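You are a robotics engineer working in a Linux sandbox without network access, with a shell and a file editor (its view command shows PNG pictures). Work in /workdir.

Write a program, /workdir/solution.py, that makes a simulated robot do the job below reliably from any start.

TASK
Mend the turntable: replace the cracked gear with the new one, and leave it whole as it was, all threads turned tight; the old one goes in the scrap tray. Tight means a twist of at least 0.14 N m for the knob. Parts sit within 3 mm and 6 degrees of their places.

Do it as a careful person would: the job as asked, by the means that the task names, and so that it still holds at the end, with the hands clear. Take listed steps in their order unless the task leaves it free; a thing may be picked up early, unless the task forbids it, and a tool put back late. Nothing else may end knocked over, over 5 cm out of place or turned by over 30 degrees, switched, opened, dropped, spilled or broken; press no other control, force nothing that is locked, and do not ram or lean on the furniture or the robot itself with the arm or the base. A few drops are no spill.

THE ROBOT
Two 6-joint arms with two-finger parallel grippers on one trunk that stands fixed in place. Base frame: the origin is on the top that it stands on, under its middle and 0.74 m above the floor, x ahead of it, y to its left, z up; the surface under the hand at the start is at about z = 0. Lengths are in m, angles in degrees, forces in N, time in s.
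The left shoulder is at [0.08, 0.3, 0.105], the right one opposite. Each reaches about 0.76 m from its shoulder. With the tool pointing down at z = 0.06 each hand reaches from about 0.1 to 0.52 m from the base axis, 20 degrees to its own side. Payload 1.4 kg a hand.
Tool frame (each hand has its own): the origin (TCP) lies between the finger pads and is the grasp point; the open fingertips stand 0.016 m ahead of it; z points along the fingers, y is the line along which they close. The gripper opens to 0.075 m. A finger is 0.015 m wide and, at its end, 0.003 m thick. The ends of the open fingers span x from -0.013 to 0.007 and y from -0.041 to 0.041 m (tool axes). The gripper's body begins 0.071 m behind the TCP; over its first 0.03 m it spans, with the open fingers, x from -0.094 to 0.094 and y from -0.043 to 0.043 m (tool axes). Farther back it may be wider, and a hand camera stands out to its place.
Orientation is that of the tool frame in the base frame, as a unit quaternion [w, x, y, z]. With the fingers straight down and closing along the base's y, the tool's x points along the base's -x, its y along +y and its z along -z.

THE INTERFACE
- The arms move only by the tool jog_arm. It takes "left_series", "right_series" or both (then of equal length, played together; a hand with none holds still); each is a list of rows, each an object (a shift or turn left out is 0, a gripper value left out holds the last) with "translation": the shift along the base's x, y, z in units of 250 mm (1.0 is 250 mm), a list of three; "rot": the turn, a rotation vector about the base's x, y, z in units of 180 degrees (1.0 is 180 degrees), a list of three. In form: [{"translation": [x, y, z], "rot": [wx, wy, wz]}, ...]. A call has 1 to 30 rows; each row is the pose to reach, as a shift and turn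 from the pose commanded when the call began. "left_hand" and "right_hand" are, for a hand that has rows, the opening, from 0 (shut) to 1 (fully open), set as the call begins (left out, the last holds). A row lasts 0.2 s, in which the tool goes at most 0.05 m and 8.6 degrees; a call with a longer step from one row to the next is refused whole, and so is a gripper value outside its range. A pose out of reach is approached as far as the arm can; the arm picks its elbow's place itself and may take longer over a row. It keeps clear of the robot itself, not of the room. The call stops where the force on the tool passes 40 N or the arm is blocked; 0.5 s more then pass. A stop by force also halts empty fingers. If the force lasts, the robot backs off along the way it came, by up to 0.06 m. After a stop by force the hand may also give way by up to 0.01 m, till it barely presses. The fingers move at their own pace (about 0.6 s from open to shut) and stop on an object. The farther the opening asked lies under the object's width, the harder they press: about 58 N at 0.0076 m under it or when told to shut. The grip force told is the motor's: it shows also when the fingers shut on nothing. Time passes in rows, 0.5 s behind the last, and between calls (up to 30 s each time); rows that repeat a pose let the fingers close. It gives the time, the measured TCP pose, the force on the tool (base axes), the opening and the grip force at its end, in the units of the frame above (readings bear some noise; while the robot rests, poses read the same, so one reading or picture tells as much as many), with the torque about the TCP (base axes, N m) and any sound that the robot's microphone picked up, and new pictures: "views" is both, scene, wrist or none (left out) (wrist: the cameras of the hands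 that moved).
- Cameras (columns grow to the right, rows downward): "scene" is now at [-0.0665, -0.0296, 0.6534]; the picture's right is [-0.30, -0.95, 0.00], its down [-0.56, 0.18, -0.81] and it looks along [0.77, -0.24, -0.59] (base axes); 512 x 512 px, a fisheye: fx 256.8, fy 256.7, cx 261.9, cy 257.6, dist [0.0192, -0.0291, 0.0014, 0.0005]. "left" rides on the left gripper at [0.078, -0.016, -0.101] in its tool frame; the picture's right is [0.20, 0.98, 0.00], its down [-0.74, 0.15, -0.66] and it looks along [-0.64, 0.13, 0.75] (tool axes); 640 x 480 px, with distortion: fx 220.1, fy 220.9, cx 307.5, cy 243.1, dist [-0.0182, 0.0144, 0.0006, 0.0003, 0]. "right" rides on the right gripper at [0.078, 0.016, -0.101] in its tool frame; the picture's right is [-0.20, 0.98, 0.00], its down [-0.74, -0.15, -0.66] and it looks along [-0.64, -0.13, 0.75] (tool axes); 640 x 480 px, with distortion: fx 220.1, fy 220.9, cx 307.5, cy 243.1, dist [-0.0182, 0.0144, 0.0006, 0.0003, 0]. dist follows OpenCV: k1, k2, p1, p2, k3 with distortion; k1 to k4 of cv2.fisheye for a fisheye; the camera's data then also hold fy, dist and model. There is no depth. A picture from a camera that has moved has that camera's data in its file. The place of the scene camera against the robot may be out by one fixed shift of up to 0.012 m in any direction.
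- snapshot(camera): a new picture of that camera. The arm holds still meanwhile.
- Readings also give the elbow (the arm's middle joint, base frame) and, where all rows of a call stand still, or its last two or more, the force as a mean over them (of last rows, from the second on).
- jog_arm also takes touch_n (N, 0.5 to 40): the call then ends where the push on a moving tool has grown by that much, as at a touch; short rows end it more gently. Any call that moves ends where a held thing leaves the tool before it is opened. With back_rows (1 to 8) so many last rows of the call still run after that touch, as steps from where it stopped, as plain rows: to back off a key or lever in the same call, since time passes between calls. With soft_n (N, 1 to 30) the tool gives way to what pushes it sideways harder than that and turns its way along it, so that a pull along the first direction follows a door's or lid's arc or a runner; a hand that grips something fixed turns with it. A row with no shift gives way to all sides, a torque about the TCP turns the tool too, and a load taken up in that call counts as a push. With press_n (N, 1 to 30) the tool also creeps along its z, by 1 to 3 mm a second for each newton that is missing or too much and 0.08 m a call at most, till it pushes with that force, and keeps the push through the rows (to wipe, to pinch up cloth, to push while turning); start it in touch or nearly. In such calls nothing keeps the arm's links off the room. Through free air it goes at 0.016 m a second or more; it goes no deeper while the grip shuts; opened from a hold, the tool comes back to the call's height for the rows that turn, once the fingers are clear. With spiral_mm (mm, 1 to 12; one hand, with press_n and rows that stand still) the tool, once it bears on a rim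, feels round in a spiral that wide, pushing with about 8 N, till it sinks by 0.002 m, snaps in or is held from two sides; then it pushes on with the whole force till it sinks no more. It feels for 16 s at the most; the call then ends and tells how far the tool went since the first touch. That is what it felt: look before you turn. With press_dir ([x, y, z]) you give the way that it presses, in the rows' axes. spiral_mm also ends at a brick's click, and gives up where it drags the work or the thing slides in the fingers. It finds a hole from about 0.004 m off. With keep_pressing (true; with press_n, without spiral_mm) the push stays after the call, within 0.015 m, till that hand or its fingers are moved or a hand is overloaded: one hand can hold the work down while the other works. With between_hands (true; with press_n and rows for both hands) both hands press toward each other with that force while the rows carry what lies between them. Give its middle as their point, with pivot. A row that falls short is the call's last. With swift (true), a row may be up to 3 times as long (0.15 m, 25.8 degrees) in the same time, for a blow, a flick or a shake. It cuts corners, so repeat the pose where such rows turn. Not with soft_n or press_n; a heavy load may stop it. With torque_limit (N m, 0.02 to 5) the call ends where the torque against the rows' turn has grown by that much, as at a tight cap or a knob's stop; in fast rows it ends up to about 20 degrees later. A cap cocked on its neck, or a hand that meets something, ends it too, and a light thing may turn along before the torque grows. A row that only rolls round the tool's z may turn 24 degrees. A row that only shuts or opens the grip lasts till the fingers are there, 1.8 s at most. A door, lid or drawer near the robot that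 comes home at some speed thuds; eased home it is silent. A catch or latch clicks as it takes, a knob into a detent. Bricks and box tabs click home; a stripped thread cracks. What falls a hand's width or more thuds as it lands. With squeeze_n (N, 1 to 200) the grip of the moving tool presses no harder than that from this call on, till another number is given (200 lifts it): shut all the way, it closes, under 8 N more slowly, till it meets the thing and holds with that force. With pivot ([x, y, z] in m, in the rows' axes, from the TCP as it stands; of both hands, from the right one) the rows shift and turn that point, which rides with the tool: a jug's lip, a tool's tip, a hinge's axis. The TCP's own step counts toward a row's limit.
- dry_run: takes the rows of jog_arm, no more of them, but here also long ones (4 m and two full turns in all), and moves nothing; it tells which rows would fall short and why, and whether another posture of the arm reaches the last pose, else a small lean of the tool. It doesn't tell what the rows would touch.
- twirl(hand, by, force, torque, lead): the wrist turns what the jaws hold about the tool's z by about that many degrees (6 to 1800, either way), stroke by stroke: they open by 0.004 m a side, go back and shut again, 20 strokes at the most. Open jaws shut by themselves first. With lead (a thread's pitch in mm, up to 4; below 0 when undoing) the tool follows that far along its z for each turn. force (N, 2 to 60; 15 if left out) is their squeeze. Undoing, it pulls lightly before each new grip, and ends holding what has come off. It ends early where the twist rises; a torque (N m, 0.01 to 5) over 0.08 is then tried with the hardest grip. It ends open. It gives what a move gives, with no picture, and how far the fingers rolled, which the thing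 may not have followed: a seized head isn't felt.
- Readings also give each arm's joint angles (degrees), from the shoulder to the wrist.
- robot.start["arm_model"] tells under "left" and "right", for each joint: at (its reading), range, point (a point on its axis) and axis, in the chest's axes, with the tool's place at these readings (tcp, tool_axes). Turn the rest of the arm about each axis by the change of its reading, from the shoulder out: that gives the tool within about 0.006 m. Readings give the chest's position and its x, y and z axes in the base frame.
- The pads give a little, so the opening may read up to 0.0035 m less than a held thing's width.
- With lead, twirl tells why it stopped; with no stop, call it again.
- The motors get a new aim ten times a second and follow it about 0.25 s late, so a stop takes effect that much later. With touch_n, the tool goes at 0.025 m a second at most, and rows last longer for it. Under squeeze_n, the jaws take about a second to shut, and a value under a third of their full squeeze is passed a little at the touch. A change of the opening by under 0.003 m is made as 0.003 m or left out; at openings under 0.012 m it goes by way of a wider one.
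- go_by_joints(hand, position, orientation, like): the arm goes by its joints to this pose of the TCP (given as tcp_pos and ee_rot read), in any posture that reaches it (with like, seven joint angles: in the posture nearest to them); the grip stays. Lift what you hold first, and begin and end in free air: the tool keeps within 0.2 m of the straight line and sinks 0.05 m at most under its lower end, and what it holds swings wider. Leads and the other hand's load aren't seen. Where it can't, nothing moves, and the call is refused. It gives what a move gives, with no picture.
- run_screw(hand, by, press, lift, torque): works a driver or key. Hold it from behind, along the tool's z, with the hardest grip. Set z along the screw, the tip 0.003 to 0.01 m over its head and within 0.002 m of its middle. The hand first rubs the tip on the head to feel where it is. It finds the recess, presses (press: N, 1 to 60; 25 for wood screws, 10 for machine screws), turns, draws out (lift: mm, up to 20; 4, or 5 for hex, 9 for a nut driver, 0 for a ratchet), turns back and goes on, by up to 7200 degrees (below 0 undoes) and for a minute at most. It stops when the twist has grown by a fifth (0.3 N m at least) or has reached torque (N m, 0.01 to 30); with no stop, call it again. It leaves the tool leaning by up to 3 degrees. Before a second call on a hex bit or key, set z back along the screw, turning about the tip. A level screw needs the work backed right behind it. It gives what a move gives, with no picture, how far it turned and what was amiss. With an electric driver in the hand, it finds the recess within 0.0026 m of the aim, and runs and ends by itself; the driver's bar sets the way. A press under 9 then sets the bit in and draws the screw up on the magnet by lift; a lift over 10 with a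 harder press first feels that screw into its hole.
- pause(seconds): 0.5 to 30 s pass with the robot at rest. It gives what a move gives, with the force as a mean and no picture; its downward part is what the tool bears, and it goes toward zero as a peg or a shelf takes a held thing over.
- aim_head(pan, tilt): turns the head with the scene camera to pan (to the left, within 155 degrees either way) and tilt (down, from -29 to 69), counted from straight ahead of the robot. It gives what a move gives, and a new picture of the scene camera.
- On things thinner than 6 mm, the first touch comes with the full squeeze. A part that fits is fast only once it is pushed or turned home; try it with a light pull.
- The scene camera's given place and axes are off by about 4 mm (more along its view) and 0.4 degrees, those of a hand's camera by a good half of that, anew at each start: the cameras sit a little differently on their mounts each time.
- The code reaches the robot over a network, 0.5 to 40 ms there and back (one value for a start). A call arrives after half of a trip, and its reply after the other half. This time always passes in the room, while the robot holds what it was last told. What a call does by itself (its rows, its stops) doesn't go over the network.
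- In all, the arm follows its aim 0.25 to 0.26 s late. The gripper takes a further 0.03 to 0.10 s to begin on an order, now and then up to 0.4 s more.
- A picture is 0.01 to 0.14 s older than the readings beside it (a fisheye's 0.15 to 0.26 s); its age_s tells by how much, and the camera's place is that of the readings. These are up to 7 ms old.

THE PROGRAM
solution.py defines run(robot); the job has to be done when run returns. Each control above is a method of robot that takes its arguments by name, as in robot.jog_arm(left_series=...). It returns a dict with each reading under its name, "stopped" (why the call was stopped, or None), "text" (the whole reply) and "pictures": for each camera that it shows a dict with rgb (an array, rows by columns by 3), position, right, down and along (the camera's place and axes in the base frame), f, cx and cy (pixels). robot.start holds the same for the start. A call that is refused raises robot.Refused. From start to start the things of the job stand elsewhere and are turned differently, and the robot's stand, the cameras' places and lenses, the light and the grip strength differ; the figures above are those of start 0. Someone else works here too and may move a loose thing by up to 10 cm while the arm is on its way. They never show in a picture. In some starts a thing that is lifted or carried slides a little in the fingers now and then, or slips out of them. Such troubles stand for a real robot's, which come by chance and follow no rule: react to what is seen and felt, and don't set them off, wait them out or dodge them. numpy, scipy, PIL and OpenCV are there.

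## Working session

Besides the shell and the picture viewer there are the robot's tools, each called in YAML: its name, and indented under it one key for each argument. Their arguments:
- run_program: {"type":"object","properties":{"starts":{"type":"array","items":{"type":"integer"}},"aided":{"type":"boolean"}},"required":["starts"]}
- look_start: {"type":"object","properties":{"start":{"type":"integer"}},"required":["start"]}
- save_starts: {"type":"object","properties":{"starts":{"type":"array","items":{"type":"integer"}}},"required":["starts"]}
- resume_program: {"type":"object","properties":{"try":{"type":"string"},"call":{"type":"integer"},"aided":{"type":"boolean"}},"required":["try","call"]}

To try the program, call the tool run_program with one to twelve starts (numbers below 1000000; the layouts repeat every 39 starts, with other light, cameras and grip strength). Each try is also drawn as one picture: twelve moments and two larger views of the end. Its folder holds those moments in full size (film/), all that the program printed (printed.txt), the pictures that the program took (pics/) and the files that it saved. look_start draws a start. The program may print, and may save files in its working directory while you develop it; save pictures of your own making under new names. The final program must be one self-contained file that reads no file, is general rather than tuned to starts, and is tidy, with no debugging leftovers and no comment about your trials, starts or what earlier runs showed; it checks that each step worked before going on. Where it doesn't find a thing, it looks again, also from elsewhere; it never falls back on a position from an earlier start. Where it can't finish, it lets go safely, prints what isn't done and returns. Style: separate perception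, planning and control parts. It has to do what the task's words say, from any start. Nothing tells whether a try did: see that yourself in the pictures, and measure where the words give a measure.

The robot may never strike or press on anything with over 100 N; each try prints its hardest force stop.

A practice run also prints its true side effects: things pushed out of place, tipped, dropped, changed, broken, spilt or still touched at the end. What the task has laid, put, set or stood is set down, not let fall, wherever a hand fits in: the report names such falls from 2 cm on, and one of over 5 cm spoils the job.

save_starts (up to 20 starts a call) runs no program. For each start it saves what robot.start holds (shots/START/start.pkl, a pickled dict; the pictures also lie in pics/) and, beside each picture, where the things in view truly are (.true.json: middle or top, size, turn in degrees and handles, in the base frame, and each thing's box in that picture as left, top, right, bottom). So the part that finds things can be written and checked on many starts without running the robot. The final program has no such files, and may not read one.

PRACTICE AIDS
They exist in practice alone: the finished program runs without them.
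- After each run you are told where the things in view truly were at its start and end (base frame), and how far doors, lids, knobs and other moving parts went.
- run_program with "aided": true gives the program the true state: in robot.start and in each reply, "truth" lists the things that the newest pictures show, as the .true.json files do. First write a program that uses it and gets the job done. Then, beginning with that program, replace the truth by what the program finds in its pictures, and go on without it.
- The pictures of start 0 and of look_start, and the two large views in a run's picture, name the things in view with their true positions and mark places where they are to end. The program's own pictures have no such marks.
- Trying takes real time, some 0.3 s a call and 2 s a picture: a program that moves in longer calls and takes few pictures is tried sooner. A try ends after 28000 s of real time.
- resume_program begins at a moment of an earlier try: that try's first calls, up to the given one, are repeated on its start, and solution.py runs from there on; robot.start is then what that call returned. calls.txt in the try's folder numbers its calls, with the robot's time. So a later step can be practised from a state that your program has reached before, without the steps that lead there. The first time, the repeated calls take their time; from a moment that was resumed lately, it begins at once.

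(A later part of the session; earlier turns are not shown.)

```bash
cd /workdir && cat src/70_handler.py
```

```text
class Handler:
    """Finds, grips, carries and sets down the parts with one hand."""
    PLAY = 0.016    # how much wider than a part the fingers open

    def __init__(self, robot, side):
        self.robot = robot
        self.hand, self.idle_hand = Hand(robot, side), Hand(robot, "left" if side == "right" else "right")
        self.work = Workplace(self.hand.model.foot)
        self.planner = Planner(self.hand.model, self.work)
        self.scene_shift = np.zeros(3)
        self.load = self.grip = None

    def look(self):
        view = self.hand.look()
        self.work.learn(view)
        return view

    def scene_view(self):
        view = View(self.robot.snapshot(camera="scene")["pictures"]["scene"])
        view.pose = view.told.shifted(self.scene_shift)
        for hand in (self.hand, self.idle_hand):
            for limb in hand.model.limbs(hand.joints):
                view.hide(limb)
        return view

    def overlook(self):
        view = self.scene_view()
        self.work.learn(view)
        return view

    def outline(self):
        if self.load:
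            return np.r_[hand_outline(self.hand.width), self.grip.apply(part_outline(self.load.kind))]
        return hand_outline(self.hand.opening)

    def envelope(self):
        """Points of the hand and its load that are to be kept clear in travel."""
        return np.r_[self.outline(), hand_outline(0)]

    def carry(self, path, **options):
        """Glide along a path, and see that the load is still there."""
        try:
            self.hand.glide(path, **options)
        finally:
            self.check_load()

    def travel(self, goal, then=()):
        """Go to a pose by a clear way, if there is one and the arm can then take some more poses; tells whether."""
        for route in self.planner.routes(self.hand.tool, goal, self.envelope(), self.load):
            if self.hand.can_follow(route[::-(len(route) // 12 + 1)][::-1] + list(then)):
                self.carry(route, pace=0.02 if self.load else 0.03)
                return True
        return False

    def go_over(self, stances, least):
        """Travel to above a stance that the arm can take, if possible with leeway toward its foot, and return it."""
        for leeway, stance in product((0.007, 0), stances):
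            above = self.planner.over(stance.shifted(self.planner.outward(stance.p)), self.envelope(), self.load, least)
            descent = [stance.shifted(UP * 0.018), stance.shifted(-direction(self.planner.azimuth(stance.p)) * leeway)]
            if self.hand.model.solve(above)[1] > 0 and self.travel(above, descent + [stance]):
                return stance
        return None

    def rise(self, least=0.03):
        """Go straight up till hand and load are clear of everything, or as far as the arm can."""
        way_out = self.planner.way_out(self.load) if self.load else self.planner.outward(self.hand.tool.p)
        if way_out.any():
            self.carry([self.hand.tool.shifted(UP * 0.006 + shift) for shift in (0, way_out)], pace=0.008, touch_n=25)
        tool = self.hand.tool
        top = min(self.planner.over(tool, self.envelope(), self.load, least).p[2], self.planner.CEILING)
        path = [tool.shifted(UP * rise) for rise in np.arange(top - tool.p[2], 0.002, -0.005)[::-1]]
        path = [pose for pose in path if self.hand.model.solve(pose)[1] > 0.5]
        if path:
            self.carry(path, **({"pace": 0.008, "touch_n": 25} if self.load else {"pace": 0.02}))

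    def lookouts(self):
        """Bring the hand to one place after another, from which the cameras see different parts of the bench."""
        for azimuth in (0, -35, 35, 70, -70):
            post = fingers_down(at_height(self.work.foot + direction(azimuth) * 0.24, 0.14), azimuth)
            if self.travel(post):
                yield

    def guesses(self, part):
        """Places where a part that isn't where it was last seen may be, one after another.

        The knob bears no pattern to tell it from other red things, so it is sought only near that place.
        """
        last, tried = part.pose.p, []
        for _ in chain([None], self.lookouts()):
            spots = self.work.spots(part, self.overlook()) + self.work.spots(part, self.look())
            for spot in sorted(spots, key=lambda spot: gap(spot.p, last) > 0.15):
                if all(gap(spot.p, p) > 0.02 for p in tried) and (part.kind is not KNOB or gap(spot.p, last) < 0.25):
                    tried.append(spot.p)
                    yield spot

    def measure(self, part, search):
        pose = self.work.locate(part, self.look(), search)
        part.pose = pose or part.pose
        return pose is not None

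    def vantages(self, part, rolls, height):
        """Bring the hand over a fallen part from one side after another, following it as it is made out."""
        for roll in rolls:
            point = knob_footing(part.pose) if part.kind is KNOB else part.pose.p
            posts = [fingers_down(point + UP * part.kind.held, self.planner.azimuth(point) + roll * share, lean)
                     for share, lean in ((1, 0), (0.6, 0), (1, 15))]
            if self.go_over(posts, height):
                yield point

    def inspect(self, part):
        """Look for a fallen part from several sides and see how it has come to lie; tells whether that was seen."""
        if part.kind is not KNOB:
            part.fallen = not any(self.measure(part, 0.12) for _ in self.vantages(part, (0, -90, 90), 0.07))
            return not part.fallen
        views = []
        for point in self.vantages(part, (0, -75, 75, 0, -75), 0.04):
            view = self.look()
            pose = self.work.locate(part, view, 0.12)
            if pose:
                part.pose, views = pose, views + [view] if gap(pose.p, point) < 0.02 else []
            if len(views) == 3:
                break
        if len(views) > 1:
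            part.pose, part.fallen = find_knob_rest(views, part.pose.p), False
        return not part.fallen

    def reach_for(self, part, roll_cost=least_roll):
        """Bring the open fingers round a part, following it if it has been moved."""
        guesses, opening, inspected = self.guesses(part), part.kind.width + self.PLAY, False
        for _ in range(14):
            aside = min(np.linalg.norm(self.planner.outward(part.pose.p)), (Hand.FULL_OPENING - opening) / 2)
            self.hand.set_fingers(opening + 2 * aside)
            if part.fallen:
                inspected = self.inspect(part)
            expected, stances = part.pose, self.planner.grasps(part, self.outline(), roll_cost, aside)
            stance = not (part.kind is KNOB and part.fallen) and self.go_over(stances, 0.04)
            if not (stance and (self.measure(part, 0.12) or inspected)):
                part.pose, part.fallen = next(guesses, None) or expected, True
                if part.pose is expected:
                    break
                continue
            if np.linalg.norm(part.pose.p - expected.p) > 0.01 or abs(part.pose.tilt - expected.tilt) > 3:
                continue
            stance, expected = stance.shifted(part.pose.p - expected.p), part.pose
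            self.hand.glide([stance.shifted(UP * 0.015)], pace=0.015)
            if not self.measure(part, 0.015):
                self.measure(part, 0.12)    # it has been moved, or else it is hidden from so low down
            if np.linalg.norm(part.pose.p - expected.p) < 0.004:
                return self.hand.settle(stance.shifted(part.pose.p - expected.p), 0.0013)
            self.rise()
        raise Setback(f"the {part.name} was not found at rest within reach")

    def holds(self, part):
        return self.hand.squeeze > 10 and -0.005 < self.hand.width - part.kind.width < 0.003

    def close_on(self, part):
        self.hand.set_fingers(0)
        if not self.holds(part):
            part.fallen = True
            raise Setback(f"the fingers missed the {part.name}")

    def pick(self, part, roll_cost=least_roll):
        """Have a part in the hand, clear of everything."""
        if not self.load:
            self.reach_for(part, roll_cost)
            self.close_on(part)
            self.take(part)
        self.rise()

    def take(self, part):
        """Count a part that the fingers have shut on as the load; they have drawn it into their middle."""
        self.load, self.grip = part, self.hand.tool.inverse() @ part.pose
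        self.grip.p[1] = 0

    def check_hold(self, part):
        if not self.holds(part):
            self.load, part.fallen = None, True
            part.pose = level(at_height(part.pose.p, self.work.support(part.pose.p, part)), part.pose.yaw)
            raise Setback(f"the {part.name} slipped out of the fingers")

    def check_load(self):
        if self.load:
            self.load.pose = self.hand.tool @ self.grip
            self.check_hold(self.load)

    def measure_grip(self):
        """See how the load sits in the fingers; returns the view, or None if the load can't be made out."""
        view, tool = self.look(), self.hand.tool
        pivot = tool @ Pose(UP * 0.01)
        frames = [pivot @ Pose(R=turn([0, pitch, 0])) @ pivot.inverse() @ tool @ self.grip for pitch in (0, -9, 9)]
        pose = self.load.find(view, frames[:1] if self.load.kind is KNOB else frames, 0.015)
        if pose:
            self.load.pose, self.grip = pose, tool.inverse() @ pose
        return view if pose else None

    def release(self):
        part = self.load
        part.pose, self.load = self.hand.tool @ self.grip, None
        part.fallen = self.grip.tilt < SQUARE_GRIP
        self.hand.set_fingers(part.kind.width + self.PLAY)
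        self.rise(0.04)

    def set_down(self, stance):
        """Lower the load till it is felt to stand, and let it go."""
        self.carry([stance.shifted(UP * 0.022)], pace=0.012)
        self.hand.correct(stance.shifted(UP * 0.018))
        touched = any(self.hand.lower(stance.p[2] - 0.016) and self.hand.tool.p[2] < stance.p[2] + 0.008
                      for _ in range(2))
        self.check_load()
        if not touched:
            self.work.forget(self.load.pose.p, self.load.kind.radius)
            raise Setback(f"the {self.load.name} didn't come to stand where it should")
        self.release()

    def park(self, reserved=()):
        """Set the load down on a bare part of the bench."""
        part = self.load
        self.measure_grip()
        self.overlook()
        for point in self.planner.parking(part, reserved):
            stance = self.go_over(self.planner.set_downs(part, self.grip, self.outline(), point, False), 0.03)
            if stance:
                before = self.grip
                self.measure_grip()
                self.set_down(stance @ before @ self.grip.inverse() if self.grip.angle(before) > 7 else stance)
                self.measure(part, 0.03)
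                return
        raise Setback(f"there is no room to set the {part.name} down")

    def recover(self):
        """After a setback, open fingers that hold nothing and get clear."""
        with suppress(Setback):
            self.check_load()
        if not self.load:
            self.hand.set_fingers(min(max(self.hand.width + self.PLAY, 0.045), Hand.FULL_OPENING))
        self.rise(0.01)
```

```bash
cd /workdir && cat src/80_task.py
```

```text
# -------------------------------------------------------------------- task

def find_turntable(robot):
    """Rough pose of the platter on the turntable, looking round for it if need be."""
    for pan in (None, 0, -45, 45, -90, 90):
        reply = robot.start if pan is None else robot.aim_head(pan=pan, tilt=55)
        view = View(reply["pictures"]["scene"])
        score, platter = spot_platter(view, Pose([0.3, 0, PLATTER.seat]), 0.6)
        if score > 0.45 and spot_discs(view, Pose(at_height(platter.p, KNOB.seat)), 0.02, KNOB, "red", 0.4):
            return platter
    return None


class Repair(Handler):
    """The steps of the job. Each can be begun again from whatever state a setback has left."""
    STROKE = 90    # the hand rolls this far to either side as it works the knob
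    TIGHT = 0.4    # N m: the 0.14 that is asked, the friction in the reading and a margin

    def __init__(self, robot, platter):
        super().__init__(robot, "left" if platter.p[1] > 0 else "right")
        self.work.platter.pose = platter
        self.seats = {}
        self.strokes = self.thread = 0    # the strokes from the knob to its seat, and those of the whole thread

    @property
    def spindle(self):
        return self.work.housing.p

    @property
    def facing(self):
        return self.planner.azimuth(self.work.platter.pose.p if self.work.housing is None else self.spindle)

    def seated(self, part):
        pose, seat = part.pose, self.seats[part.kind]
        askew = part.kind is PLATTER and abs(wrap(pose.yaw - seat.yaw)) > 4
        return gap(pose.p, seat.p) < 0.005 and abs(pose.p[2] - seat.p[2]) < 0.007 and pose.tilt < 4 and not askew

    def calibrate(self):
        """Learn the errors of the arm's readings from views of the platter's markers; returns all the views taken."""
        hand, platter, facing = self.hand, self.work.platter, self.facing
        reach = min(0.28, gap(platter.pose.p, self.work.foot))
        azimuth = self.planner.azimuth(hand.tool.p)
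        sightings, views = [], [(hand.joints, hand.look())]
        hand.glide([fingers_down(at_height(self.work.foot + direction(azimuth) * reach, 0.155), azimuth)])
        views.append((hand.joints, hand.look()))
        for out, z, roll, lean in ((0, 0.15, 0, 0), (0, 0.15, 70, 0), (0.02, 0.2, 0, 15), (0, 0.15, -70, 0),
                                   (0, 0.138, 0, 0)):
            point = at_height(platter.pose.p + direction(facing) * out, z)
            hand.follow([fingers_down(point, facing + roll, lean)])
            hand.nudge(np.zeros(3))
            view = hand.look()
            views.append((hand.joints, view))
            seen = platter.find(view, [platter.pose], 0.06)
            if seen:
                sightings.append((hand.joints, view.told, view.pose.inverse() @ seen))
                platter.pose = hand.model.calibrate(sightings, level(at_height(seen.p, PLATTER.seat), seen.yaw))
        if len(sightings) < 4:
            raise Setback("the platter's markers could not be made out")
        for joints, view in views:
            view.pose = hand.model.camera(joints, view.told)
            self.work.learn(view)
        return [view for _, view in views]

    def spot_new_gear(self, views):
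        """Its pose by its teeth where a hand's view shows them, or else by its size and colour."""
        gear = self.work.new_gear
        poses = (spot if view.fisheye else gear.find(view, [spot], 0.02)
                 for view in views for spot in self.work.spots(gear, view))
        return next(filter(None, poses), None)

    def survey(self):
        work = self.work
        aim = (work.platter.pose.p + work.foot + [0.2, 0, 0]) / 2
        self.robot.aim_head(pan=heading(aim), tilt=60)
        first = self.scene_view()
        score, rough = spot_platter(first, work.platter.pose, 0.04)
        rough = rough if score > 0.4 else work.platter.pose
        views = self.calibrate()
        platter = work.platter.pose
        self.scene_shift = self.scene_shift + platter.p - rough.p
        first.pose = first.told.shifted(self.scene_shift)
        work.learn(first)
        work.housing = level(at_height(platter.p, 0), housing_yaw(views, platter.p))
        work.knob.pose = level(at_height(platter.p, KNOB.seat))
        self.seats = {PLATTER: platter, KNOB: work.knob.pose}
        for views in chain([views], ([self.look()] for _ in self.lookouts())):
            scene = self.overlook()
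            work.tray = work.tray or find_tray(scene, work.foot, 0.55) or find_tray(first, work.foot, 0.55)
            work.new_gear.pose = work.new_gear.pose or self.spot_new_gear(views + [scene, first])
            if work.tray and work.new_gear.pose:
                return
        raise Setback("the scrap tray or the new gear is nowhere to be seen")

    def roll_to(self, roll, knob, rest=grip_pose(KNOB), turning=20, **options):
        """Roll the hand about the knob, whose underside is to be at this point; rest is the tool's pose on it."""
        start = wrap(tool_yaw(self.hand.tool) - self.facing)
        path = [level(knob, self.facing + angle - tool_yaw(rest)) @ rest
                for angle in np.linspace(start, roll, int(abs(roll - start) / 15) + 2)[1:]]
        return self.hand.follow(path, turning=turning, swift=turning > 8, **options)

    def swing_back(self, roll):
        """Let go of the knob, roll back and grip it anew."""
        knob = self.work.knob
        self.hand.set_fingers(KNOB.width + self.PLAY)
        if not self.roll_to(roll, knob.pose.p):
            raise Setback("the hand was stopped as it swung back")
        self.hand.aim = self.hand.aim.towards(self.hand.read, 0.3)
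        self.close_on(knob)

    def on_thread(self, strokes):
        """Note that the knob lies so many strokes from its seat; returns where its underside then is."""
        self.strokes = strokes
        self.work.knob.pose = self.seats[KNOB].shifted(UP * max(strokes, 0) * THREAD_PITCH / 2)
        return self.work.knob.pose.p

    def comes_up(self):
        """Pull lightly on what the fingers hold till it rises or pulls back; if it is fast, go back down."""
        hand = self.hand
        rest, z = hand.aim, hand.tool.p[2]
        for pull in (0.005, 0.003, 0.003, 0.003):
            hand.nudge(UP * pull, pace=0.006)
            if hand.tool.p[2] - z > 0.0035:
                return True
            if hand.lift < -8 and hand.tool.p[2] - z < 0.3 * (hand.aim.p - rest.p)[2]:
                break
        hand.jog([rest, rest])
        return False

    def knob_is_fast(self):
        """Feel whether the knob in the fingers is on its thread; if it isn't, it becomes the load."""
        knob = self.work.knob
        if gap(knob.pose.p, self.spindle) < 0.008:
            free = self.comes_up()
            self.check_hold(knob)
            if not free:
                return True
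            knob.pose = self.hand.tool @ grip_pose(KNOB).inverse()
        self.take(knob)
        return False

    def grip_knob(self, start):
        """Grip the knob wherever it is, on the spindle at the start of a stroke; tells whether it is fast."""
        knob = self.work.knob
        if self.load:
            return False
        on_spindle = gap(knob.pose.p, self.spindle) < 0.008
        self.reach_for(knob, (lambda yaw, roll: abs(roll - start) / 5) if on_spindle else least_roll)
        self.close_on(knob)
        return self.knob_is_fast()

    def unscrew(self):
        fast = self.grip_knob(-self.STROKE)
        while fast:
            if self.strokes > 40:
                raise Setback("the knob doesn't come off")
            self.roll_to(self.STROKE, self.on_thread(self.strokes + 1))
            self.thread = self.strokes
            self.check_hold(self.work.knob)
            fast = self.knob_is_fast()
            if fast:
                self.swing_back(-self.STROKE)

    def park_knob(self):
        self.unscrew()    # it may have dropped back on to its thread
        self.rise()
        self.park([Solid(Pose(point), (PLATTER.radius,), PLATTER.height)
                   for point in self.planner.parking(self.work.platter)[:1]])

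    def park_platter(self):
        self.pick(self.work.platter)
        self.park()

    def grip_old_gear(self):
        """Grip the cracked gear, noting how its teeth lie for the new one to mesh as they do."""
        gear = self.work.old_gear
        gear.pose = level(at_height(self.spindle, GEAR.seat))
        self.reach_for(gear)
        self.seats[GEAR] = level(at_height(self.spindle, GEAR.seat), gear.pose.yaw)
        self.close_on(gear)
        self.take(gear)

    def scrap_gear(self):
        work, gear = self.work, self.work.old_gear
        self.pick(gear)
        self.measure_grip()
        work.tray = find_tray(self.overlook(), work.tray.p, 0.15) or work.tray
        for _ in range(6):
            floor = work.tray.p + UP * TRAY_FLOOR
            stance = self.go_over(self.planner.set_downs(gear, self.grip, self.outline(), floor, True), 0.03)
            hidden = gear.pose.apply(cylinder(GEAR.radius + 0.002, 0, GEAR.height))
            tray = find_tray(self.look(), floor, 0.12, hidden) or find_tray(self.overlook(), work.foot, 0.55)
            work.tray = tray or work.tray
            if stance and tray and gap(tray.p, floor) < 0.008:
                break
        else:
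            raise Setback("the scrap tray was not found at rest within reach")
        self.set_down(stance)
        self.measure(gear, 0.03)
        if Solid(work.tray, TRAY[:2], 0).outside(gear.pose.p) > -0.015 or gear.pose.p[2] > TRAY[2] / 2:
            raise Setback("the cracked gear doesn't lie in the tray")

    def seat_roll(self, part, yaw):
        """The hand's roll at the spindle for a part that it grips with this heading in the part's frame."""
        if part.kind is KNOB:
            return self.STROKE
        return wrap(self.seats[part.kind].yaw + yaw - self.facing, TOOTH_PITCH if part.kind is GEAR else 360)

    def seat_stance(self, part):
        """The tool's pose that has the load on its seat, level and turned as it is to be."""
        rest = self.grip.inverse()
        yaw = tool_yaw(rest)
        return level(self.seats[part.kind].p, self.facing + self.seat_roll(part, yaw) - yaw) @ rest

    def hover(self, part):
        """Bring a part over the spindle; returns the tool's pose on the seat. An awkward grip is changed first."""
        def roll_cost(yaw, roll):
            return abs(self.seat_roll(part, yaw - part.pose.yaw) / 30 if part.kind is PLATTER else roll / 45)

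        for _ in range(6):
            self.pick(part, roll_cost)
            self.measure_grip()
            stance, tilt = self.seat_stance(part), self.grip.tilt
            above = stance.shifted(UP * (SPINDLE_TOP + 0.018 - self.seats[part.kind].p[2]))
            if not (tilt > SQUARE_GRIP and self.travel(above, [stance])):
                self.park()
                continue
            self.measure_grip()
            if abs(self.grip.tilt - tilt) < 4:
                return self.seat_stance(part)
        raise Setback(f"there is no way to bring the {part.name} to the spindle")

    def ring(self, radius, count):
        return list(direction(self.facing + np.arange(count) * 360 / count) * radius)

    def tries(self, part, stance):
        """Hold the load just over the stud, and then at places ever farther round it."""
        above = stance.shifted(UP * (SPINDLE_TOP + 0.003 - self.seats[part.kind].p[2]))
        for offset in self.ring(0, 2) + self.ring(0.002, 5) + self.ring(0.004, 9):
            self.hand.settle(above.shifted(offset), 0.0008)
            self.check_load()
            yield offset

    def coax(self):
        """Work the load past an edge that it has caught on."""
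        hand = self.hand
        rest, z = hand.aim, hand.tool.p[2]
        for offset in self.ring(0, 1) + self.ring(0.002, 3) + self.ring(0.003, 4):
            hand.tap(rest.shifted(offset), 0.006, TOOTH_PITCH / 2)
            self.check_load()
            if hand.tool.p[2] < z - 0.003:
                break
        hand.nudge(hand.read.p - hand.aim.p)

    def fit(self, part):
        """Slide a part down the spindle to its seat."""
        hand, stance = self.hand, self.hover(part)
        on_stud = stance.p[2] + SPINDLE_TOP - self.seats[part.kind].p[2] - 0.004
        home = stance.p[2] + 0.006
        for _ in self.tries(part, stance):
            hand.lower(stance.p[2] - 0.005, 12)
            if hand.tool.p[2] < on_stud:
                break
        for _ in range(3):
            self.check_load()
            if home < hand.tool.p[2] < on_stud:
                self.coax()
                hand.lower(stance.p[2] - 0.005, 14)
        if hand.tool.p[2] > home:
            raise Setback(f"the {part.name} didn't go down the spindle")
        self.release()
        if not (self.measure(part, 0.01) and self.seated(part)):
            raise Setback(f"the {part.name} doesn't sit in its place")

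    def start_thread(self):
        """Give the knob a first stroke on the stud, and let it go only once it is felt to be fast."""
        hand, knob = self.hand, self.work.knob
        stance = self.hover(knob)
        for offset in self.tries(knob, stance):
            hand.lower(stance.p[2], 8)
            touch = at_height(self.spindle + offset, (hand.tool @ self.grip).p[2])
            self.roll_to(-self.STROKE, touch - UP * 0.0015, self.grip.inverse())
            self.check_load()
            free = self.comes_up()
            self.check_load()
            if not free:
                self.load = None
                self.on_thread(self.thread - 1)
                return
            hand.nudge(UP * 0.004)
            self.roll_to(self.STROKE, touch + UP * 0.01, self.grip.inverse())
        raise Setback("the knob doesn't take its thread")

    def twist_home(self):
        """Turn on by small steps; tells whether the twist rose to that of a tight knob."""
        for _ in range(10):
            self.hand.nudge(np.zeros(3), -UP * 2)
            if self.hand.twist > self.TIGHT:
                return True
        return False

    def screw_on(self):
        knob = self.work.knob
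        if not self.grip_knob(self.STROKE):
            self.start_thread()
        for _ in range(self.thread + 8):
            self.swing_back(self.STROKE)
            near = self.strokes <= 4
            stopped = not self.roll_to(-self.STROKE, self.on_thread(self.strokes - 1), turning=8 if near else 20,
                                       torque_limit=0.2 if near else 0.3)
            self.check_hold(knob)
            if stopped and self.twist_home():
                self.on_thread(0)
                self.hand.set_fingers(KNOB.width + self.PLAY)
                return self.rise(0.04)
        raise Setback("the knob doesn't get tight")

    def check(self):
        """See that the platter is in its place and the knob right down on it."""
        work, view = self.work, self.look()
        platter = work.platter.find(view, [self.seats[PLATTER]], 0.01)
        if platter is None:
            raise Setback("the platter's markers could not be made out")
        work.platter.pose, seat = platter, level(platter.p + UP * (KNOB.seat - PLATTER.seat))
        knob = work.knob.find(view, [seat], 0.01)
        if not (self.seated(work.platter) and knob and gap(knob.p, seat.p) < 0.0025):
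            raise Setback("the platter or the knob doesn't sit in its place")

    def steps(self):
        return [("survey the bench", self.survey),
                ("unscrew the knob", self.unscrew),
                ("put the knob aside", self.park_knob),
                ("put the platter aside", self.park_platter),
                ("grip the cracked gear", self.grip_old_gear),
                ("put the cracked gear in the scrap tray", self.scrap_gear),
                ("fit the new gear", lambda: self.fit(self.work.new_gear)),
                ("fit the platter", lambda: self.fit(self.work.platter)),
                ("screw the knob on tight", self.screw_on),
                ("check the turntable", self.check)]

    def attempt(self, name, step):
        """Try a step several times; tells whether it came off."""
        for _ in range(6):
            try:
                step()
                return True
            except (Setback, self.robot.Refused) as setback:
                print(f"Trouble at '{name}': {setback}.")
            with suppress(Setback, self.robot.Refused):
                self.recover()
        return False

    def withdraw(self):
        """Put down whatever is still held, and take the hand away from the work."""
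        if self.load:
            self.attempt("put down what is held", lambda: self.load and self.park())
        with suppress(Setback, self.robot.Refused):
            self.rise()
            next(self.lookouts(), None)


def run(robot):
    platter = find_turntable(robot)
    if platter is None:
        print("Nothing is done: the turntable is nowhere to be seen.")
        return
    repair = Repair(robot, platter)
    steps = repair.steps()
    while steps and repair.attempt(*steps[0]):
        del steps[0]
    repair.withdraw()
    print("Not done: " + ", ".join(name for name, _ in steps) + "." if steps else "The turntable is mended.")
```

```bash
cd /workdir && cat src/10_head.py src/40_work.py && cat tools/off.py tools/x6.py tools/dev.py tools/mk.sh
```

```text
"""Replace the cracked gear of the marker turntable.

Lengths are in metres and angles in degrees. A part's frame lies in the middle of its underside, z up.
"""
from contextlib import suppress
from dataclasses import dataclass
from functools import cached_property, lru_cache
from itertools import chain, product

import cv2
import numpy as np
from scipy import ndimage
from scipy.optimize import least_squares
from scipy.spatial.transform import Rotation


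@dataclass(frozen=True)
class Kind:
    """The measures of a round part."""
    radius: float
    height: float
    face: float       # height of the plane by which the cameras find it
    held: float       # height of the tool's origin when it is gripped
    width: float      # between the fingers
    seat: float       # height of its underside on the turntable


KNOB = Kind(radius=0.015, height=0.021, face=0.0155, held=0.023, width=0.029, seat=0.088)
PLATTER = Kind(radius=0.072, height=0.021, face=0.0055, held=0.025, width=0.040, seat=0.066)
GEAR = Kind(radius=0.028, height=0.020, face=0.010, held=0.028, width=0.022, seat=0.046)

TEETH = 26
TOOTH_PITCH = 360 / TEETH
MARKER_RING, MARKER_SIDE = 0.0484, 0.0237
MARKER_CODES = (
    "01110 10010 10010 11101 10010", "10010 10010 00001 00001 10010",
    "11101 10010 10010 10010 11101", "00001 10010 00001 11101 11101",
    "01110 11101 10010 01110 00001", "10010 11101 00001 10010 00001",
    "11101 11101 10010 00001 00001", "00001 01110 00001 01110 10010")
SPINDLE_TOP, GEAR_TRAIN_TOP = 0.096, 0.056
THREAD_PITCH = 0.001
HOUSING = (0.070, 0.085, 0.036)    # half its length, half its width, its height
FLANGES = (0.035, 0.105, 0.005)
TRAY = (0.055, 0.050, 0.028)
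TRAY_FLOOR = 0.004
FINGERTIP = 0.016
SQUARE_GRIP = 170    # the least angle between the z axes of the tool and of a part that sits square in the fingers


class Workplace:
    """What is known of the bench within one arm's reach: where it is bare, and what stands on it."""
    STEP, HALF = 0.004, 0.68

    def __init__(self, foot):
        self.foot = foot
        self.cells = plane_grid(Pose(foot), self.HALF, self.STEP)
        self.explained = np.zeros(self.cells.shape[:2], bool)
        mast_foot, shoulder = Solid(Pose(), (0.065,), 0.08), Solid(Pose(foot), (0.085,), 0.08)
        self.overhangs = [mast_foot, shoulder]
        self.robot_parts = [mast_foot, Solid(Pose(), (0.03,), 0.6),
                            Solid(Pose(foot), (0.04, 0.1), 0.012), Solid(Pose(foot), (0.04,), 0.06)]
        self.housing = self.tray = None
        self.knob, self.platter = Part("knob", KNOB, "red"), Part("platter", PLATTER, "white")
        self.old_gear, self.new_gear = Part("cracked gear", GEAR, "tan"), Part("new gear", GEAR, "white")

    def learn(self, view):
        bare = (view.sample(view.colours["bench"] * view.shown, self.cells) > 0.7).astype(np.uint8)
        _, patches, sizes, _ = cv2.connectedComponentsWithStats(cv2.morphologyEx(bare, cv2.MORPH_OPEN, np.ones((3, 3))))
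        self.explained |= (patches > 0) & (sizes[patches, cv2.CC_STAT_AREA] > 150)

    def solids(self, without=None):
        """The known things, apart from one part."""
        found = list(self.robot_parts)
        if self.housing:
            found += [Solid(self.housing, FLANGES[:2], FLANGES[2]), Solid(self.housing, HOUSING[:2], HOUSING[2]),
                      Solid(self.housing, (0.07,), GEAR_TRAIN_TOP), Solid(self.housing, (0.005,), SPINDLE_TOP)]
        if self.tray:
            found += [Solid(self.tray, TRAY[:2], TRAY_FLOOR), Solid(self.tray, TRAY[:2], TRAY[2], wall=0.006)]
        for part in (self.knob, self.platter, self.old_gear, self.new_gear):
            if part.pose and part is not without:
                found += part.solids()
        return found

    def heights(self, without=None, reserved=()):
        """A height for each cell. What was never seen bare and is no known thing is taken to rise steeply."""
        for solid in self.solids():
            self.explained |= solid.outside(self.cells) < 0.01
        depth = ndimage.distance_transform_edt(ndimage.binary_opening(~self.explained)) * self.STEP
        heights = np.where(depth > 0, np.minimum(0.02 + 3 * depth, 0.3), 0)
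        for solid in self.solids(without) + list(reserved):
            heights = np.maximum(heights, solid.heights(self.cells))
        return heights

    def support(self, point, part):
        """The height of what a part would rest on at a point."""
        return max(solid.heights(point) for solid in self.solids(part))

    def lookup(self, grid, points):
        index = np.round((points[:, :2] - self.foot[:2] + self.HALF) / self.STEP).astype(int)
        return grid[tuple(np.clip(index, 0, len(grid) - 1).T)]

    def spots(self, part, view):
        """Rough poses at which a wide view may show a part on the bench."""
        centre, search = (self.foot, 0.55) if view.fisheye else (at_height(view.pose.p, 0), 0.3)
        return [spot for spot in part.spot(view, centre, search)
                if view.shows(spot.p) and all(solid.outside(spot.p) > 0 for solid in self.robot_parts)]

    def locate(self, part, view, search):
        """A part's pose in a close view, near its last one or on any surface that it may have fallen on; or None."""
        levels = [0.0]
        if gap(part.pose.p, self.housing.p) < 0.2:
            levels = [KNOB.seat + 0.004, PLATTER.seat + PLATTER.face, GEAR.seat + 0.006, HOUSING[2], 0.0]
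        if part.kind is not KNOB:
            frames = [level(at_height(part.pose.p, z), part.pose.yaw) for z in levels
                      if abs(z - part.pose.p[2]) > 0.006 or part.pose.tilt > 3]
            leaning = part.kind is GEAR and part.fallen and find_fallen_gear(view, part.pose.p, search, part.colour)
            return leaning or part.find(view, [part.pose] + frames, search)
        if not part.fallen:
            return part.find(view, [part.pose], search)
        poses = (part.find(view, knob_rests(at_height(part.pose.p, z)), search) for z in levels)
        for footing in map(knob_footing, filter(None, poses)):
            if abs(self.support(footing, part) - footing[2]) < 0.011:
                return level(footing)
        return None

    def forget(self, point, radius):
        self.explained &= Solid(Pose(point), (radius,), 0).outside(self.cells) > 0
import glob,pickle,sys,os,json
_src=''.join(open(f).read() for f in sorted(glob.glob('/workdir/src/*.py')))
exec(compile(_src,'src','exec'))
from PIL import Image
np.set_printoptions(precision=4,suppress=True,linewidth=200)
def fmt(T): return '[%.1f %.1f %.1f | %.1f %.1f %.1f]'%(*(T.p*1e3),*Rotation.from_matrix(T.R@(FINGERS_DOWN if T.R[2,2]<0 else np.eye(3))).as_euler('ZYX',degrees=True))
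def load(run): return pickle.load(open(f'/workdir/runs/{run}/log.pkl','rb'))
def shot(s): return pickle.load(open(f'/workdir/shots/{s}/start.pkl','rb'))
def truth(s):
    th={}
    for c in ('scene','left','right'):
        for t in json.load(open(f'/workdir/shots/{s}/pics/000_{c}.true.json'))['things']:
            if 'centre' in t and (t['name']!='leaflet' or 'leaflet' not in th or abs(t['centre'][1]-th['marker platter']['centre'][1])<abs(th['leaflet']['centre'][1]-th['marker platter']['centre'][1])): th[t['name']]=t
    return th
STARTS=[s for s in range(39) if s not in(7,8)]
def show(rows,name='a'):
    W=max(sum(i.shape[1] for i in r) for r in rows)
    out=[]
    for r in rows:
        H=max(i.shape[0] for i in r); r=[np.pad(i if i.ndim==3 else np.dstack([i]*3),((0,H-i.shape[0]),(0,0),(0,0))) for i in r]
        x=np.hstack(r); out.append(np.pad(x,((0,0),(0,W-x.shape[1]),(0,0))))
    Image.fromarray(np.clip(np.vstack(out),0,255).astype(np.uint8)).save(f'/workdir/view/{name}.png')
def top(v,frame,half,step): return v.sample(v.rgb,plane_grid(frame,half,step))[::-1,::-1].copy()
class Run:
    def __init__(s,name,side=None,cal=5):
        s.L=L=load(name)
        s.side=side or [l[1]['camera'] for l in L if l[0]=='snapshot' and l[1]['camera']!='scene'][0]
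        s.snaps=[i for i,l in enumerate(L) if l[0]=='snapshot' and l[1]['camera']==s.side]
        s.m=ArmModel(L[0][2],s.side); t=truth(int(name.split('start')[1])%39)['marker platter']
        s.platter=level(at_height(t['centre'],PLATTER.seat),t['yaw']+90); S=[]
        for i in s.snaps[(2 if int(name[:3])>23 else 0):][:cal]:
            v=s.view(i); p=find_platter(v,[s.platter],0.06)
            if p is None: continue
            S.append((s.q(i),v.told,v.pose.inverse()@p)); s.platter=s.m.calibrate(S,s.platter)
    def rep(s,i):
        while s.side+'_joint angles' not in s.L[i][2]: i-=1
        return s.L[i][2]
    def q(s,i): return np.array(s.rep(i)[s.side+'_joint angles'])[JOINTS]
    def tool(s,i):
        r=s.rep(i); w,x,y,z=r[s.side+'_ee_rot']; return s.m.error(s.q(i))@Pose(r[s.side+'_tcp_pos'],Rotation.from_quat([x,y,z,w]).as_matrix())
    def view(s,i):
        P=s.L[i][2]['pictures']
        if s.side not in P: return View(P['scene'])
        v=View(P[s.side]); v.pose=s.m.error(s.q(i))@v.told@s.m.mount_error; return v
    def true(s,i,name):
        for t in s.L[i][2].get('truth',[]):
            if t['name']==name and 'centre' in t: return t
import re
def parse(s):
    a=[float(x) for x in re.findall(r'-?[\d.]+',s)]; return Pose(np.array(a[:3])*1e-3,Rotation.from_euler('ZYX',a[3:6],degrees=True).as_matrix())
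def events(run,pat):
    """(index of the picture's call, line) for the dev lines that match"""
    L=load(run); n=0; out=[]
    for l in open(f'/workdir/runs/{run}/dev.txt'):
        m=re.match(r'  #(\d+)',l)
        if m: n=int(m.group(1))
        elif re.search(pat,l):
            i=n+1
            while i<len(L) and L[i][0]=='snapshot' and L[i][1]['camera']=='scene': i+=1
            out.append((i,l.strip()))
    return out
def state(run,n):
    class U(pickle.Unpickler):
        def persistent_load(s,n): return None if n=='robot' else globals()[n]
    return U(open(f'/workdir/runs/{run}/state_{n}.pkl','rb')).load()[0]
def states(run): return sorted(int(f.split('_')[-1][:-4]) for f in glob.glob(f'/workdir/runs/{run}/state_*.pkl'))
def chart(job,marks=(),without=None,k=2):
    w=job.work; h=w.heights(without); im=cv2.applyColorMap(np.uint8(np.clip(h/0.2,0,1)**0.7*255),cv2.COLORMAP_TURBO)[...,::-1].copy()
    for p in list(marks)+[w.foot]:
        i,j=np.round((p[:2]-w.foot[:2]+w.HALF)/w.STEP).astype(int); cv2.circle(im,(int(j),int(i)),2,(255,255,255),-1)
    c=len(im)//2; im=im[c-30:c+135,c-100:c+120][::-1,::-1]
    return cv2.resize(im,None,fx=k,fy=k,interpolation=cv2.INTER_NEAREST)
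def scenes(L): return [i for i,l in enumerate(L) if 'scene' in (l[2].get('pictures') or {})]
_attempt=Repair.attempt
def _logged(self,name,step):
    robot=self.robot; w=self.work; names=[n for n,_ in self.steps()]
    def one():
        say('>> STEP',name,robot.n,'%.0fs'%self.hand.reply['time'])
        if name in names and names.index(name)>0: checkpoint(self,robot,names.index(name))
        try: step()
        except (Setback,robot.Refused) as e: say('>> SETBACK',robot.n,e); raise
    ok=_attempt(self,name,one)
    say('>',*['%s %s'%(p.name[:5],p.pose and fmt(p.pose)) for p in (w.knob,w.platter,w.old_gear,w.new_gear)],'tray',w.tray and fmt(w.tray),'housing',w.housing and fmt(w.housing))
    return ok
Repair.attempt=_logged
_mg=Handler.measure_grip
def _mg2(self):
    r=_mg(self); t=self.robot.thing(self.load.name.replace('platter','marker platter')); say('> grip',self.load.name,r is not None,fmt(self.grip),'at',fmt(self.load.pose),t and (t['centre'],t['yaw'],t['tilt'])); return r
Handler.measure_grip=_mg2
_me=Handler.measure
def _me2(self,part,search):
    r=_me(self,part,search); t=self.robot.thing(part.name.replace('platter','marker platter')); say('> measure',part.name,r,fmt(part.pose),t and (t['centre'],t['yaw'],t['tilt'])); return r
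Handler.measure=_me2
_run=run
def run(robot):
    robot=Tap(robot)
    try:
        if not robot.resumed: return _run(robot)
        job,first=restore(robot,*robot.resumed); steps=job.steps()[first:]
        while steps and job.attempt(*steps[0]): del steps[0]
        job.withdraw(); print('left',[n for n,_ in steps])
    finally: _save()


# ======================= development harness
import warnings; warnings.filterwarnings('ignore',message='Gimbal')
import pickle as _pickle, time as _time
np.set_printoptions(precision=4,suppress=True,linewidth=200)
_LOG=[]; _F=open('dev.txt','w')
def say(*a):
    print(*a,file=_F,flush=True)
def fmt(T): return '[%.1f %.1f %.1f | %.1f %.1f %.1f]'%(*(T.p*1e3),*Rotation.from_matrix(T.R@(FINGERS_DOWN if T.R[2,2]<0 else np.eye(3))).as_euler('ZYX',degrees=True))
_BORING=('time','left_','right_','chest','head pan','left joints allow','right joints allow')
class Tap:
    def __init__(s,robot):
        s._r=robot; s.start=robot.start; s.Refused=robot.Refused; s.n=0; s.side='right'
        s.resumed=None
        if robot.start.get('time',1)>0:
            t,n=open('/workdir/resume.txt').read().split(); s.resumed=(t,int(n)); s.n=int(n)
        _LOG.append(('start',{},s.start)); s.truth=s.start.get('truth')
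    def __getattr__(s,name):
        f=getattr(s._r,name)
        def g(**kw):
            r=f(**kw)
            s.n+=1; _LOG.append((name,kw,r)); s.truth=r.get('truth',s.truth)
            for sd in('left','right'):
                if sd+'_series' in kw or kw.get('hand')==sd: s.side=sd
            sd=s.side
            if sd+'_tcp_pos' in r:
                w,x,y,z=r[sd+'_ee_rot']
                extra=[l.replace('the force on the tool changed by as much as was asked','TOUCH').replace("the commanded pose now lies on the row's line, as far along as the tool got",'aim on line').replace(' (%s hand)'%sd,'') for l in r['text'].split('\n') if not l.startswith(_BORING) and not l.startswith('truth')]
                say('  #%d %s%.1fs'%(s.n,'' if name=='jog_arm' else name+' ',r['time']),' '.join('%s=%s'%(k.replace(sd+'_',''),len(v) if 'series' in k else (round(v,3) if isinstance(v,float) else v)) for k,v in kw.items()),fmt(Pose(r[sd+'_tcp_pos'],Rotation.from_quat([x,y,z,w]).as_matrix())),'F',r[sd+'_contact_force'],'Mz',r[sd+'_moment'][2],'w %.1f'%(r[sd+'_width']*1e3),r[sd+'_gripper_force'],*extra)
            elif name!='snapshot': say('  #%d %s'%(s.n,name),r['text'][:300])
            return r
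        return g
    def thing(s,name):
        for t in s.truth or []:
            if t['name']==name and 'centre' in t: return t
def _save():
    _pickle.dump(_LOG,open('log.pkl','wb'))
_NAMED={'KNOB':KNOB,'PLATTER':PLATTER,'GEAR':GEAR}
def checkpoint(job,robot,index):
    class P(_pickle.Pickler):
        def persistent_id(s,o):
            if o is robot: return 'robot'
            if isinstance(o,type) and o.__module__==__name__ and globals().get(o.__name__) is o: return o.__name__
            for n,k in _NAMED.items():
                if o is k: return n
    with open('state_%d.pkl'%robot.n,'wb') as f: P(f).dump((job,index))
    say('>> CHECKPOINT',robot.n,index)
def restore(robot,t,n):
    class U(_pickle.Unpickler):
        def persistent_load(s,n): return robot if n=='robot' else globals()[n]
    job,i=U(open('/workdir/runs/%s/state_%d.pkl'%(t,n),'rb')).load(); job.work.overhangs=Workplace(job.work.foot).overhangs
    return job,i
def begin(robot):
    """the job and the index of its next step, fresh or from a checkpoint"""
    if robot.resumed: return restore(robot,*robot.resumed)
    return Repair(robot,find_turntable(robot)),0
#!/bin/bash
cd /workdir
if [ $# -gt 0 ]; then cat src/*.py tools/dev.py "$@" > solution.py; else cat src/*.py > solution.py; fi
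mkdir -p /tmp/chk && cd /tmp/chk && python3 -c "import runpy; runpy.run_path('/workdir/solution.py')['run']; print('built')"
```

```bash
cd /workdir && ls runs | tail -20; cat runs/060_start183/printed.txt | head -40; head -c 6000 runs/060_start183/dev.txt; grep -n CHECKPOINT runs/060_start183/dev.txt
```

```text
057_start223
057_start224
057_start226
057_start227
057_start228
057_start229
057_start230
057_start231
057_start232
058_start222
058_start227
059_start222
060_start111
060_start149
060_start183
060_start188
060_start198
060_start222
060_start223
060_start226
Trouble at 'put the cracked gear in the scrap tray': the cracked gear slipped out of the fingers.
Trouble at 'screw the knob on tight': there is no way to bring the knob to the spindle.
Trouble at 'screw the knob on tight': there is no way to bring the knob to the spindle.
Trouble at 'screw the knob on tight': there is no way to bring the knob to the spindle.
Trouble at 'screw the knob on tight': the arm was stopped on its way.
Trouble at 'screw the knob on tight': there is no way to bring the knob to the spindle.
Trouble at 'screw the knob on tight': there is no way to bring the knob to the spindle.
Not done: screw the knob on tight, check the turntable.
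>> STEP survey the bench 0 0s
  #1 aim_head 2.2s pan=-36.404 tilt=60 [399.8 -296.4 130.5 | -0.0 -0.5 0.5] F [0.1, -0.3, -0.3] Mz -0.04 w 75.1 0.1
  #4 3.6s series=4 [341.6 -296.4 155.7 | 0.1 -0.1 0.3] F [5.2, -0.5, 2.5] Mz -0.07 w 75.1 0.1
  #6 6.1s series=10 [279.4 -96.8 150.4 | 42.2 -0.4 0.2] F [-4.0, -3.9, -3.9] Mz 0.01 w 75.1 0.1
  #7 7.0s series=2 [279.3 -96.9 150.4 | 42.2 -0.3 0.2] F [-4.4, -4.0, -3.2] Mz 0.01 w 75.1 0.0
  #9 9.9s series=11 [272.8 -101.8 148.3 | 111.5 -1.3 0.2] F [4.0, 4.4, 2.6] Mz -0.05 w 75.1 0.0
  #10 10.8s series=2 [273.1 -101.6 148.2 | 111.8 -1.3 0.1] F [2.8, 3.4, 2.7] Mz -0.06 w 75.1 0.1
  #12 13.7s series=11 [286.6 -81.8 198.5 | 45.7 -15.3 1.3] F [1.9, 1.9, -0.2] Mz 0.06 w 75.1 0.0
  #13 14.6s series=2 [286.9 -82.0 198.6 | 45.4 -15.4 1.3] F [0.6, 1.7, -0.9] Mz 0.06 w 75.1 0.2
  #15 17.6s series=11 [275.1 -98.3 152.3 | -23.2 0.3 1.3] F [4.3, 3.7, 1.2] Mz 0.02 w 75.1 0.0
  #16 18.5s series=2 [274.7 -98.5 152.1 | -23.5 0.3 1.3] F [4.0, 3.7, 1.8] Mz 0.07 w 75.1 0.1
  #18 21.4s series=11 [275.7 -97.6 138.3 | 45.2 -0.7 1.1] F [3.5, 2.0, 1.7] Mz -0.01 w 75.1 0.1
  #19 22.3s series=2 [275.9 -97.6 138.2 | 45.5 -0.7 1.1] F [-0.6, -1.3, -0.4] Mz -0.07 w 75.1 0.0
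> knob [274.7 -100.0 88.0 | 0.0 0.0 0.0] platt [274.7 -100.0 66.0 | -0.5 0.0 0.0] crack None new g [143.7 -194.2 -1.6 | -1.7 0.8 0.2] tray [302.8 -306.0 0.0 | 10.0 0.0 0.0] housing [274.7 -100.0 0.0 | 0.0 0.0 0.0]
>> STEP unscrew the knob 21 22s
>> CHECKPOINT 21 1
  #22 23.9s series=1 hand=0.6 [276.0 -97.5 138.2 | 45.4 -0.7 1.2] F [-1.1, -1.6, -1.8] Mz -0.03 w 45.1 0.1
  #23 dry_run every row is in reach
  #24 27.4s series=13 [274.0 -96.2 150.7 | -42.4 0.9 1.1] F [-1.8, -0.6, -2.6] Mz 0.05 w 45.1 0.1
> measure knob True [275.0 -99.5 88.0 | 0.0 0.0 0.0] ([0.277, -0.1, 0.098], -90.0, 0)
  #26 28.5s series=3 [270.7 -96.0 127.4 | -42.8 1.1 0.4] F [5.0, 2.1, 2.0] Mz 0.04 w 45.1 0.2
> measure knob True [273.7 -97.9 88.0 | 0.0 0.0 0.0] ([0.277, -0.1, 0.098], -90.0, 0)
  #28 30.3s series=6 [274.0 -93.7 115.1 | -43.4 1.4 1.6] F [3.3, 2.8, 1.8] Mz 0.07 w 45.1 0.1
  #29 32.0s series=6 [274.7 -94.4 113.3 | -43.6 1.5 1.5] F [2.9, 2.7, 2.1] Mz 0.03 w 45.1 0.1
  #30 33.7s series=6 [271.7 -93.9 112.5 | -43.2 1.5 1.0] F [3.5, 0.8, 1.9] Mz 0.07 w 45.1 0.0
  #31 35.4s series=6 [274.1 -94.1 114.4 | -43.5 1.5 1.4] F [2.1, 0.8, 2.9] Mz 0.05 w 45.1 0.1
  #32 36.8s series=1 hand=0.0 [273.3 -94.3 113.7 | -43.3 1.6 1.2] F [1.1, 1.2, 2.2] Mz 0.06 w 28.1 55.4
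  #33 37.8s series=2 [273.0 -94.2 114.7 | -43.2 1.5 1.0] F [-5.2, -3.2, -15.2] Mz -0.01 w 28.1 56.2
  #34 38.7s series=2 [272.7 -93.9 113.9 | -43.2 1.5 1.1] F [4.5, 2.0, 3.2] Mz 0.06 w 28.1 55.9
  #35 41.4s series=11 swift=True [277.4 -91.7 112.5 | 134.1 -0.7 -0.5] F [-0.7, 0.8, 2.9] Mz -0.09 w 28.1 56.1
  #36 42.3s series=2 [277.5 -91.7 113.3 | 135.0 -0.7 -0.1] F [-4.8, -9.0, -12.5] Mz -0.07 w 28.1 55.7
  #37 43.2s series=2 [277.4 -91.8 112.5 | 135.3 -0.7 -0.1] F [2.8, 1.7, 5.1] Mz -0.09 w 28.1 56.0
  #38 44.1s series=1 hand=0.6 [276.8 -90.8 110.5 | 136.2 -1.0 -0.2] F [2.8, 2.2, 1.8] Mz -0.06 w 45.1 0.1
  #39 46.7s series=10 swift=True [271.6 -93.8 112.5 | -42.1 1.5 1.3] F [4.4, 2.9, 1.9] Mz 0.06 w 45.1 0.1
  #40 47.6s series=1 hand=0.0 [271.9 -93.3 112.5 | -42.7 1.5 1.3] F [2.4, 1.5, 0.1] Mz 0.02 w 28.1 56.0
  #41 50.1s series=10 swift=True [278.5 -93.1 111.9 | 133.7 -0.4 -0.3] F [0.9, 1.2, 0.3] Mz -0.12 w 28.1 55.9
  #42 51.0s series=2 [278.3 -93.1 112.9 | 134.9 -0.4 -0.1] F [-2.0, -7.9, -16.9] Mz -0.06 w 28.1 55.8
  #43 52.0s series=2 [278.5 -93.1 112.0 | 135.4 -0.4 -0.2] F [4.3, 2.2, 2.5] Mz -0.08 w 28.1 55.7
  #44 52.9s series=1 hand=0.6 [276.9 -91.2 111.1 | 135.8 -1.0 -0.2] F [4.2, 3.7, 1.2] Mz -0.08 w 45.1 0.2
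  #45 55.4s series=10 swift=True [272.9 -93.8 113.0 | -42.5 1.6 1.0] F [4.3, 2.3, 1.1] Mz -0.02 w 45.1 0.2
  #46 56.8s series=1 hand=0.0 [272.5 -94.0 113.0 | -43.2 1.5 1.1] F [1.3, 1.0, 1.9] Mz 0.04 w 28.1 56.1
  #47 59.4s series=10 swift=True [277.4 -91.9 112.6 | 133.7 -0.6 -0.1] F [1.6, 1.5, 0.1] Mz -0.1 w 28.1 55.8
  #48 60.3s series=2 [277.7 -92.5 113.4 | 134.7 -0.6 0.3] F [-5.5, -8.8, -18.9] Mz -0.09 w 28.1 55.9
  #49 61.2s series=2 [277.7 -92.0 112.7 | 135.2 -0.7 0.0] F [2.0, 0.8, 1.0] Mz -0.08 w 28.1 56.2
  #50 62.1s series=1 hand=0.6 [276.9 -90.8 112.1 | 135.6 -1.3 0.2] F [0.8, 2.3, 0.9] Mz -0.06 w 45.1 0.0
  #51 64.6s series=10 swift=True [274.0 -94.9 114.3 | -42.4 1.5 1.1] F [3.5, 2.9, 2.2] Mz 0.06 w 45.1 0.1
  #52 65.5s series=1 hand=0.0 [274.1 -95.3 114.1 | -43.1 1.5 0.9] F [3.4, 3.1, 1.5] Mz 0.04 w 28.1 56.9
  #53 68.1s series=10 swift=True [277.1 -91.3 113.1 | 133.3 -0.9 -0.3] F [0.0, 0.5, 1.9] Mz -0.1 w 28.1 56.1
  #54 69.0s series=2 [277.0 -91.6 114.0 | 134.2 -1.0 0.0] F [-5.0, -9.1, -15.6] Mz -0.1 w 28.1 56.1
  #55 69.9s series=2 [277.3 -91.2 113.1 | 134.5 -1.0 0.0] F [3.4, 1.1, 2.8] Mz -0.08 w 28.1 55.9
  #56 70.8s series=1 hand=0.6 [277.1 -90.6 112.9 | 135.4 -1.1 0.1] F [3.5, 4.5, 1.8] Mz -0.04 w 45.1 0.1
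  #57 73.3s series=10 swift=True [272.2 -95.5 114.2 | -42.8 1.6 1.3] F [3.8, 3.2, 1.5] Mz 0.05 w 45.1 0.0
  #58 74.8s series=1 hand=0.0 [273.6 -94.7 114.4 | -43.7 1.5 1.4] F [-1.3, 2.0, 0.2] Mz 0.04 w 28.1 56.0
  #59 77.3s series=10 swift=True [277.9 -92.4 113.4 | 133.3 -1.0 -0.3] F [1.5, 0.4, -0.5] Mz -0.1 w 28.1 55.4
  #60 78.2s series=2 [277.6 -92.2 114.3 | 134.2 -1.0 0.0] F [-5.6, -9.2, -16.7] Mz -0.1 w 28.1 55.8
  #61 79.2s series=2 [277.9 -92.1 113.6 | 134.3 -1.0 0.0] F [1.8, 0.2, 1.0] Mz -0.09 w 28.1 56.0
  #62 80.1s series=1 hand=0.6 [278.4 -90.7 113.3 | 135.3 -1.1 -0.2] F [2.3, 1.9, 1.8] Mz -0.07 w 45.1 0.1
  #63 82.6s series=10 swift=True [274.0 -94.4 115.7 | -42.9 1.5 1.3] F [4.4, 2.6, 1.7] Mz 0.05 w 45.1 0.1
  #64 83.5s series=1 hand=0.0 [273.5 -94.6 115.8 | -43.5 1.6 1.0] F [0.6, 0.2, 0.3] Mz 0.01 w 28.1 56.1
  #65 86.0s series=10 swift=True [277.6 -92.0 114.4 | 133.1 -1.0 -0.2] F [0.6, 1.1, 1.1] Mz -0.11 w 28.1 56.5
  #66 87.0s series=2 [277.2 -91.9 115.3 | 133.9 -1.0 0.2] F [-5.6, -8.9, -16.9] Mz -0.09 w 28.1 56.2
  #67 87.9s series=2 16:>> CHECKPOINT 21 1
107:>> CHECKPOINT 109 2
121:>> CHECKPOINT 121 3
143:>> CHECKPOINT 141 4
155:>> CHECKPOINT 150 5
161:>> CHECKPOINT 153 5
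187:>> CHECKPOINT 179 6
234:>> CHECKPOINT 223 7
257:>> CHECKPOINT 243 8
423:>> CHECKPOINT 427 8
601:>> CHECKPOINT 626 8
777:>> CHECKPOINT 823 8
819:>> CHECKPOINT 869 8
988:>> CHECKPOINT 1056 8
```

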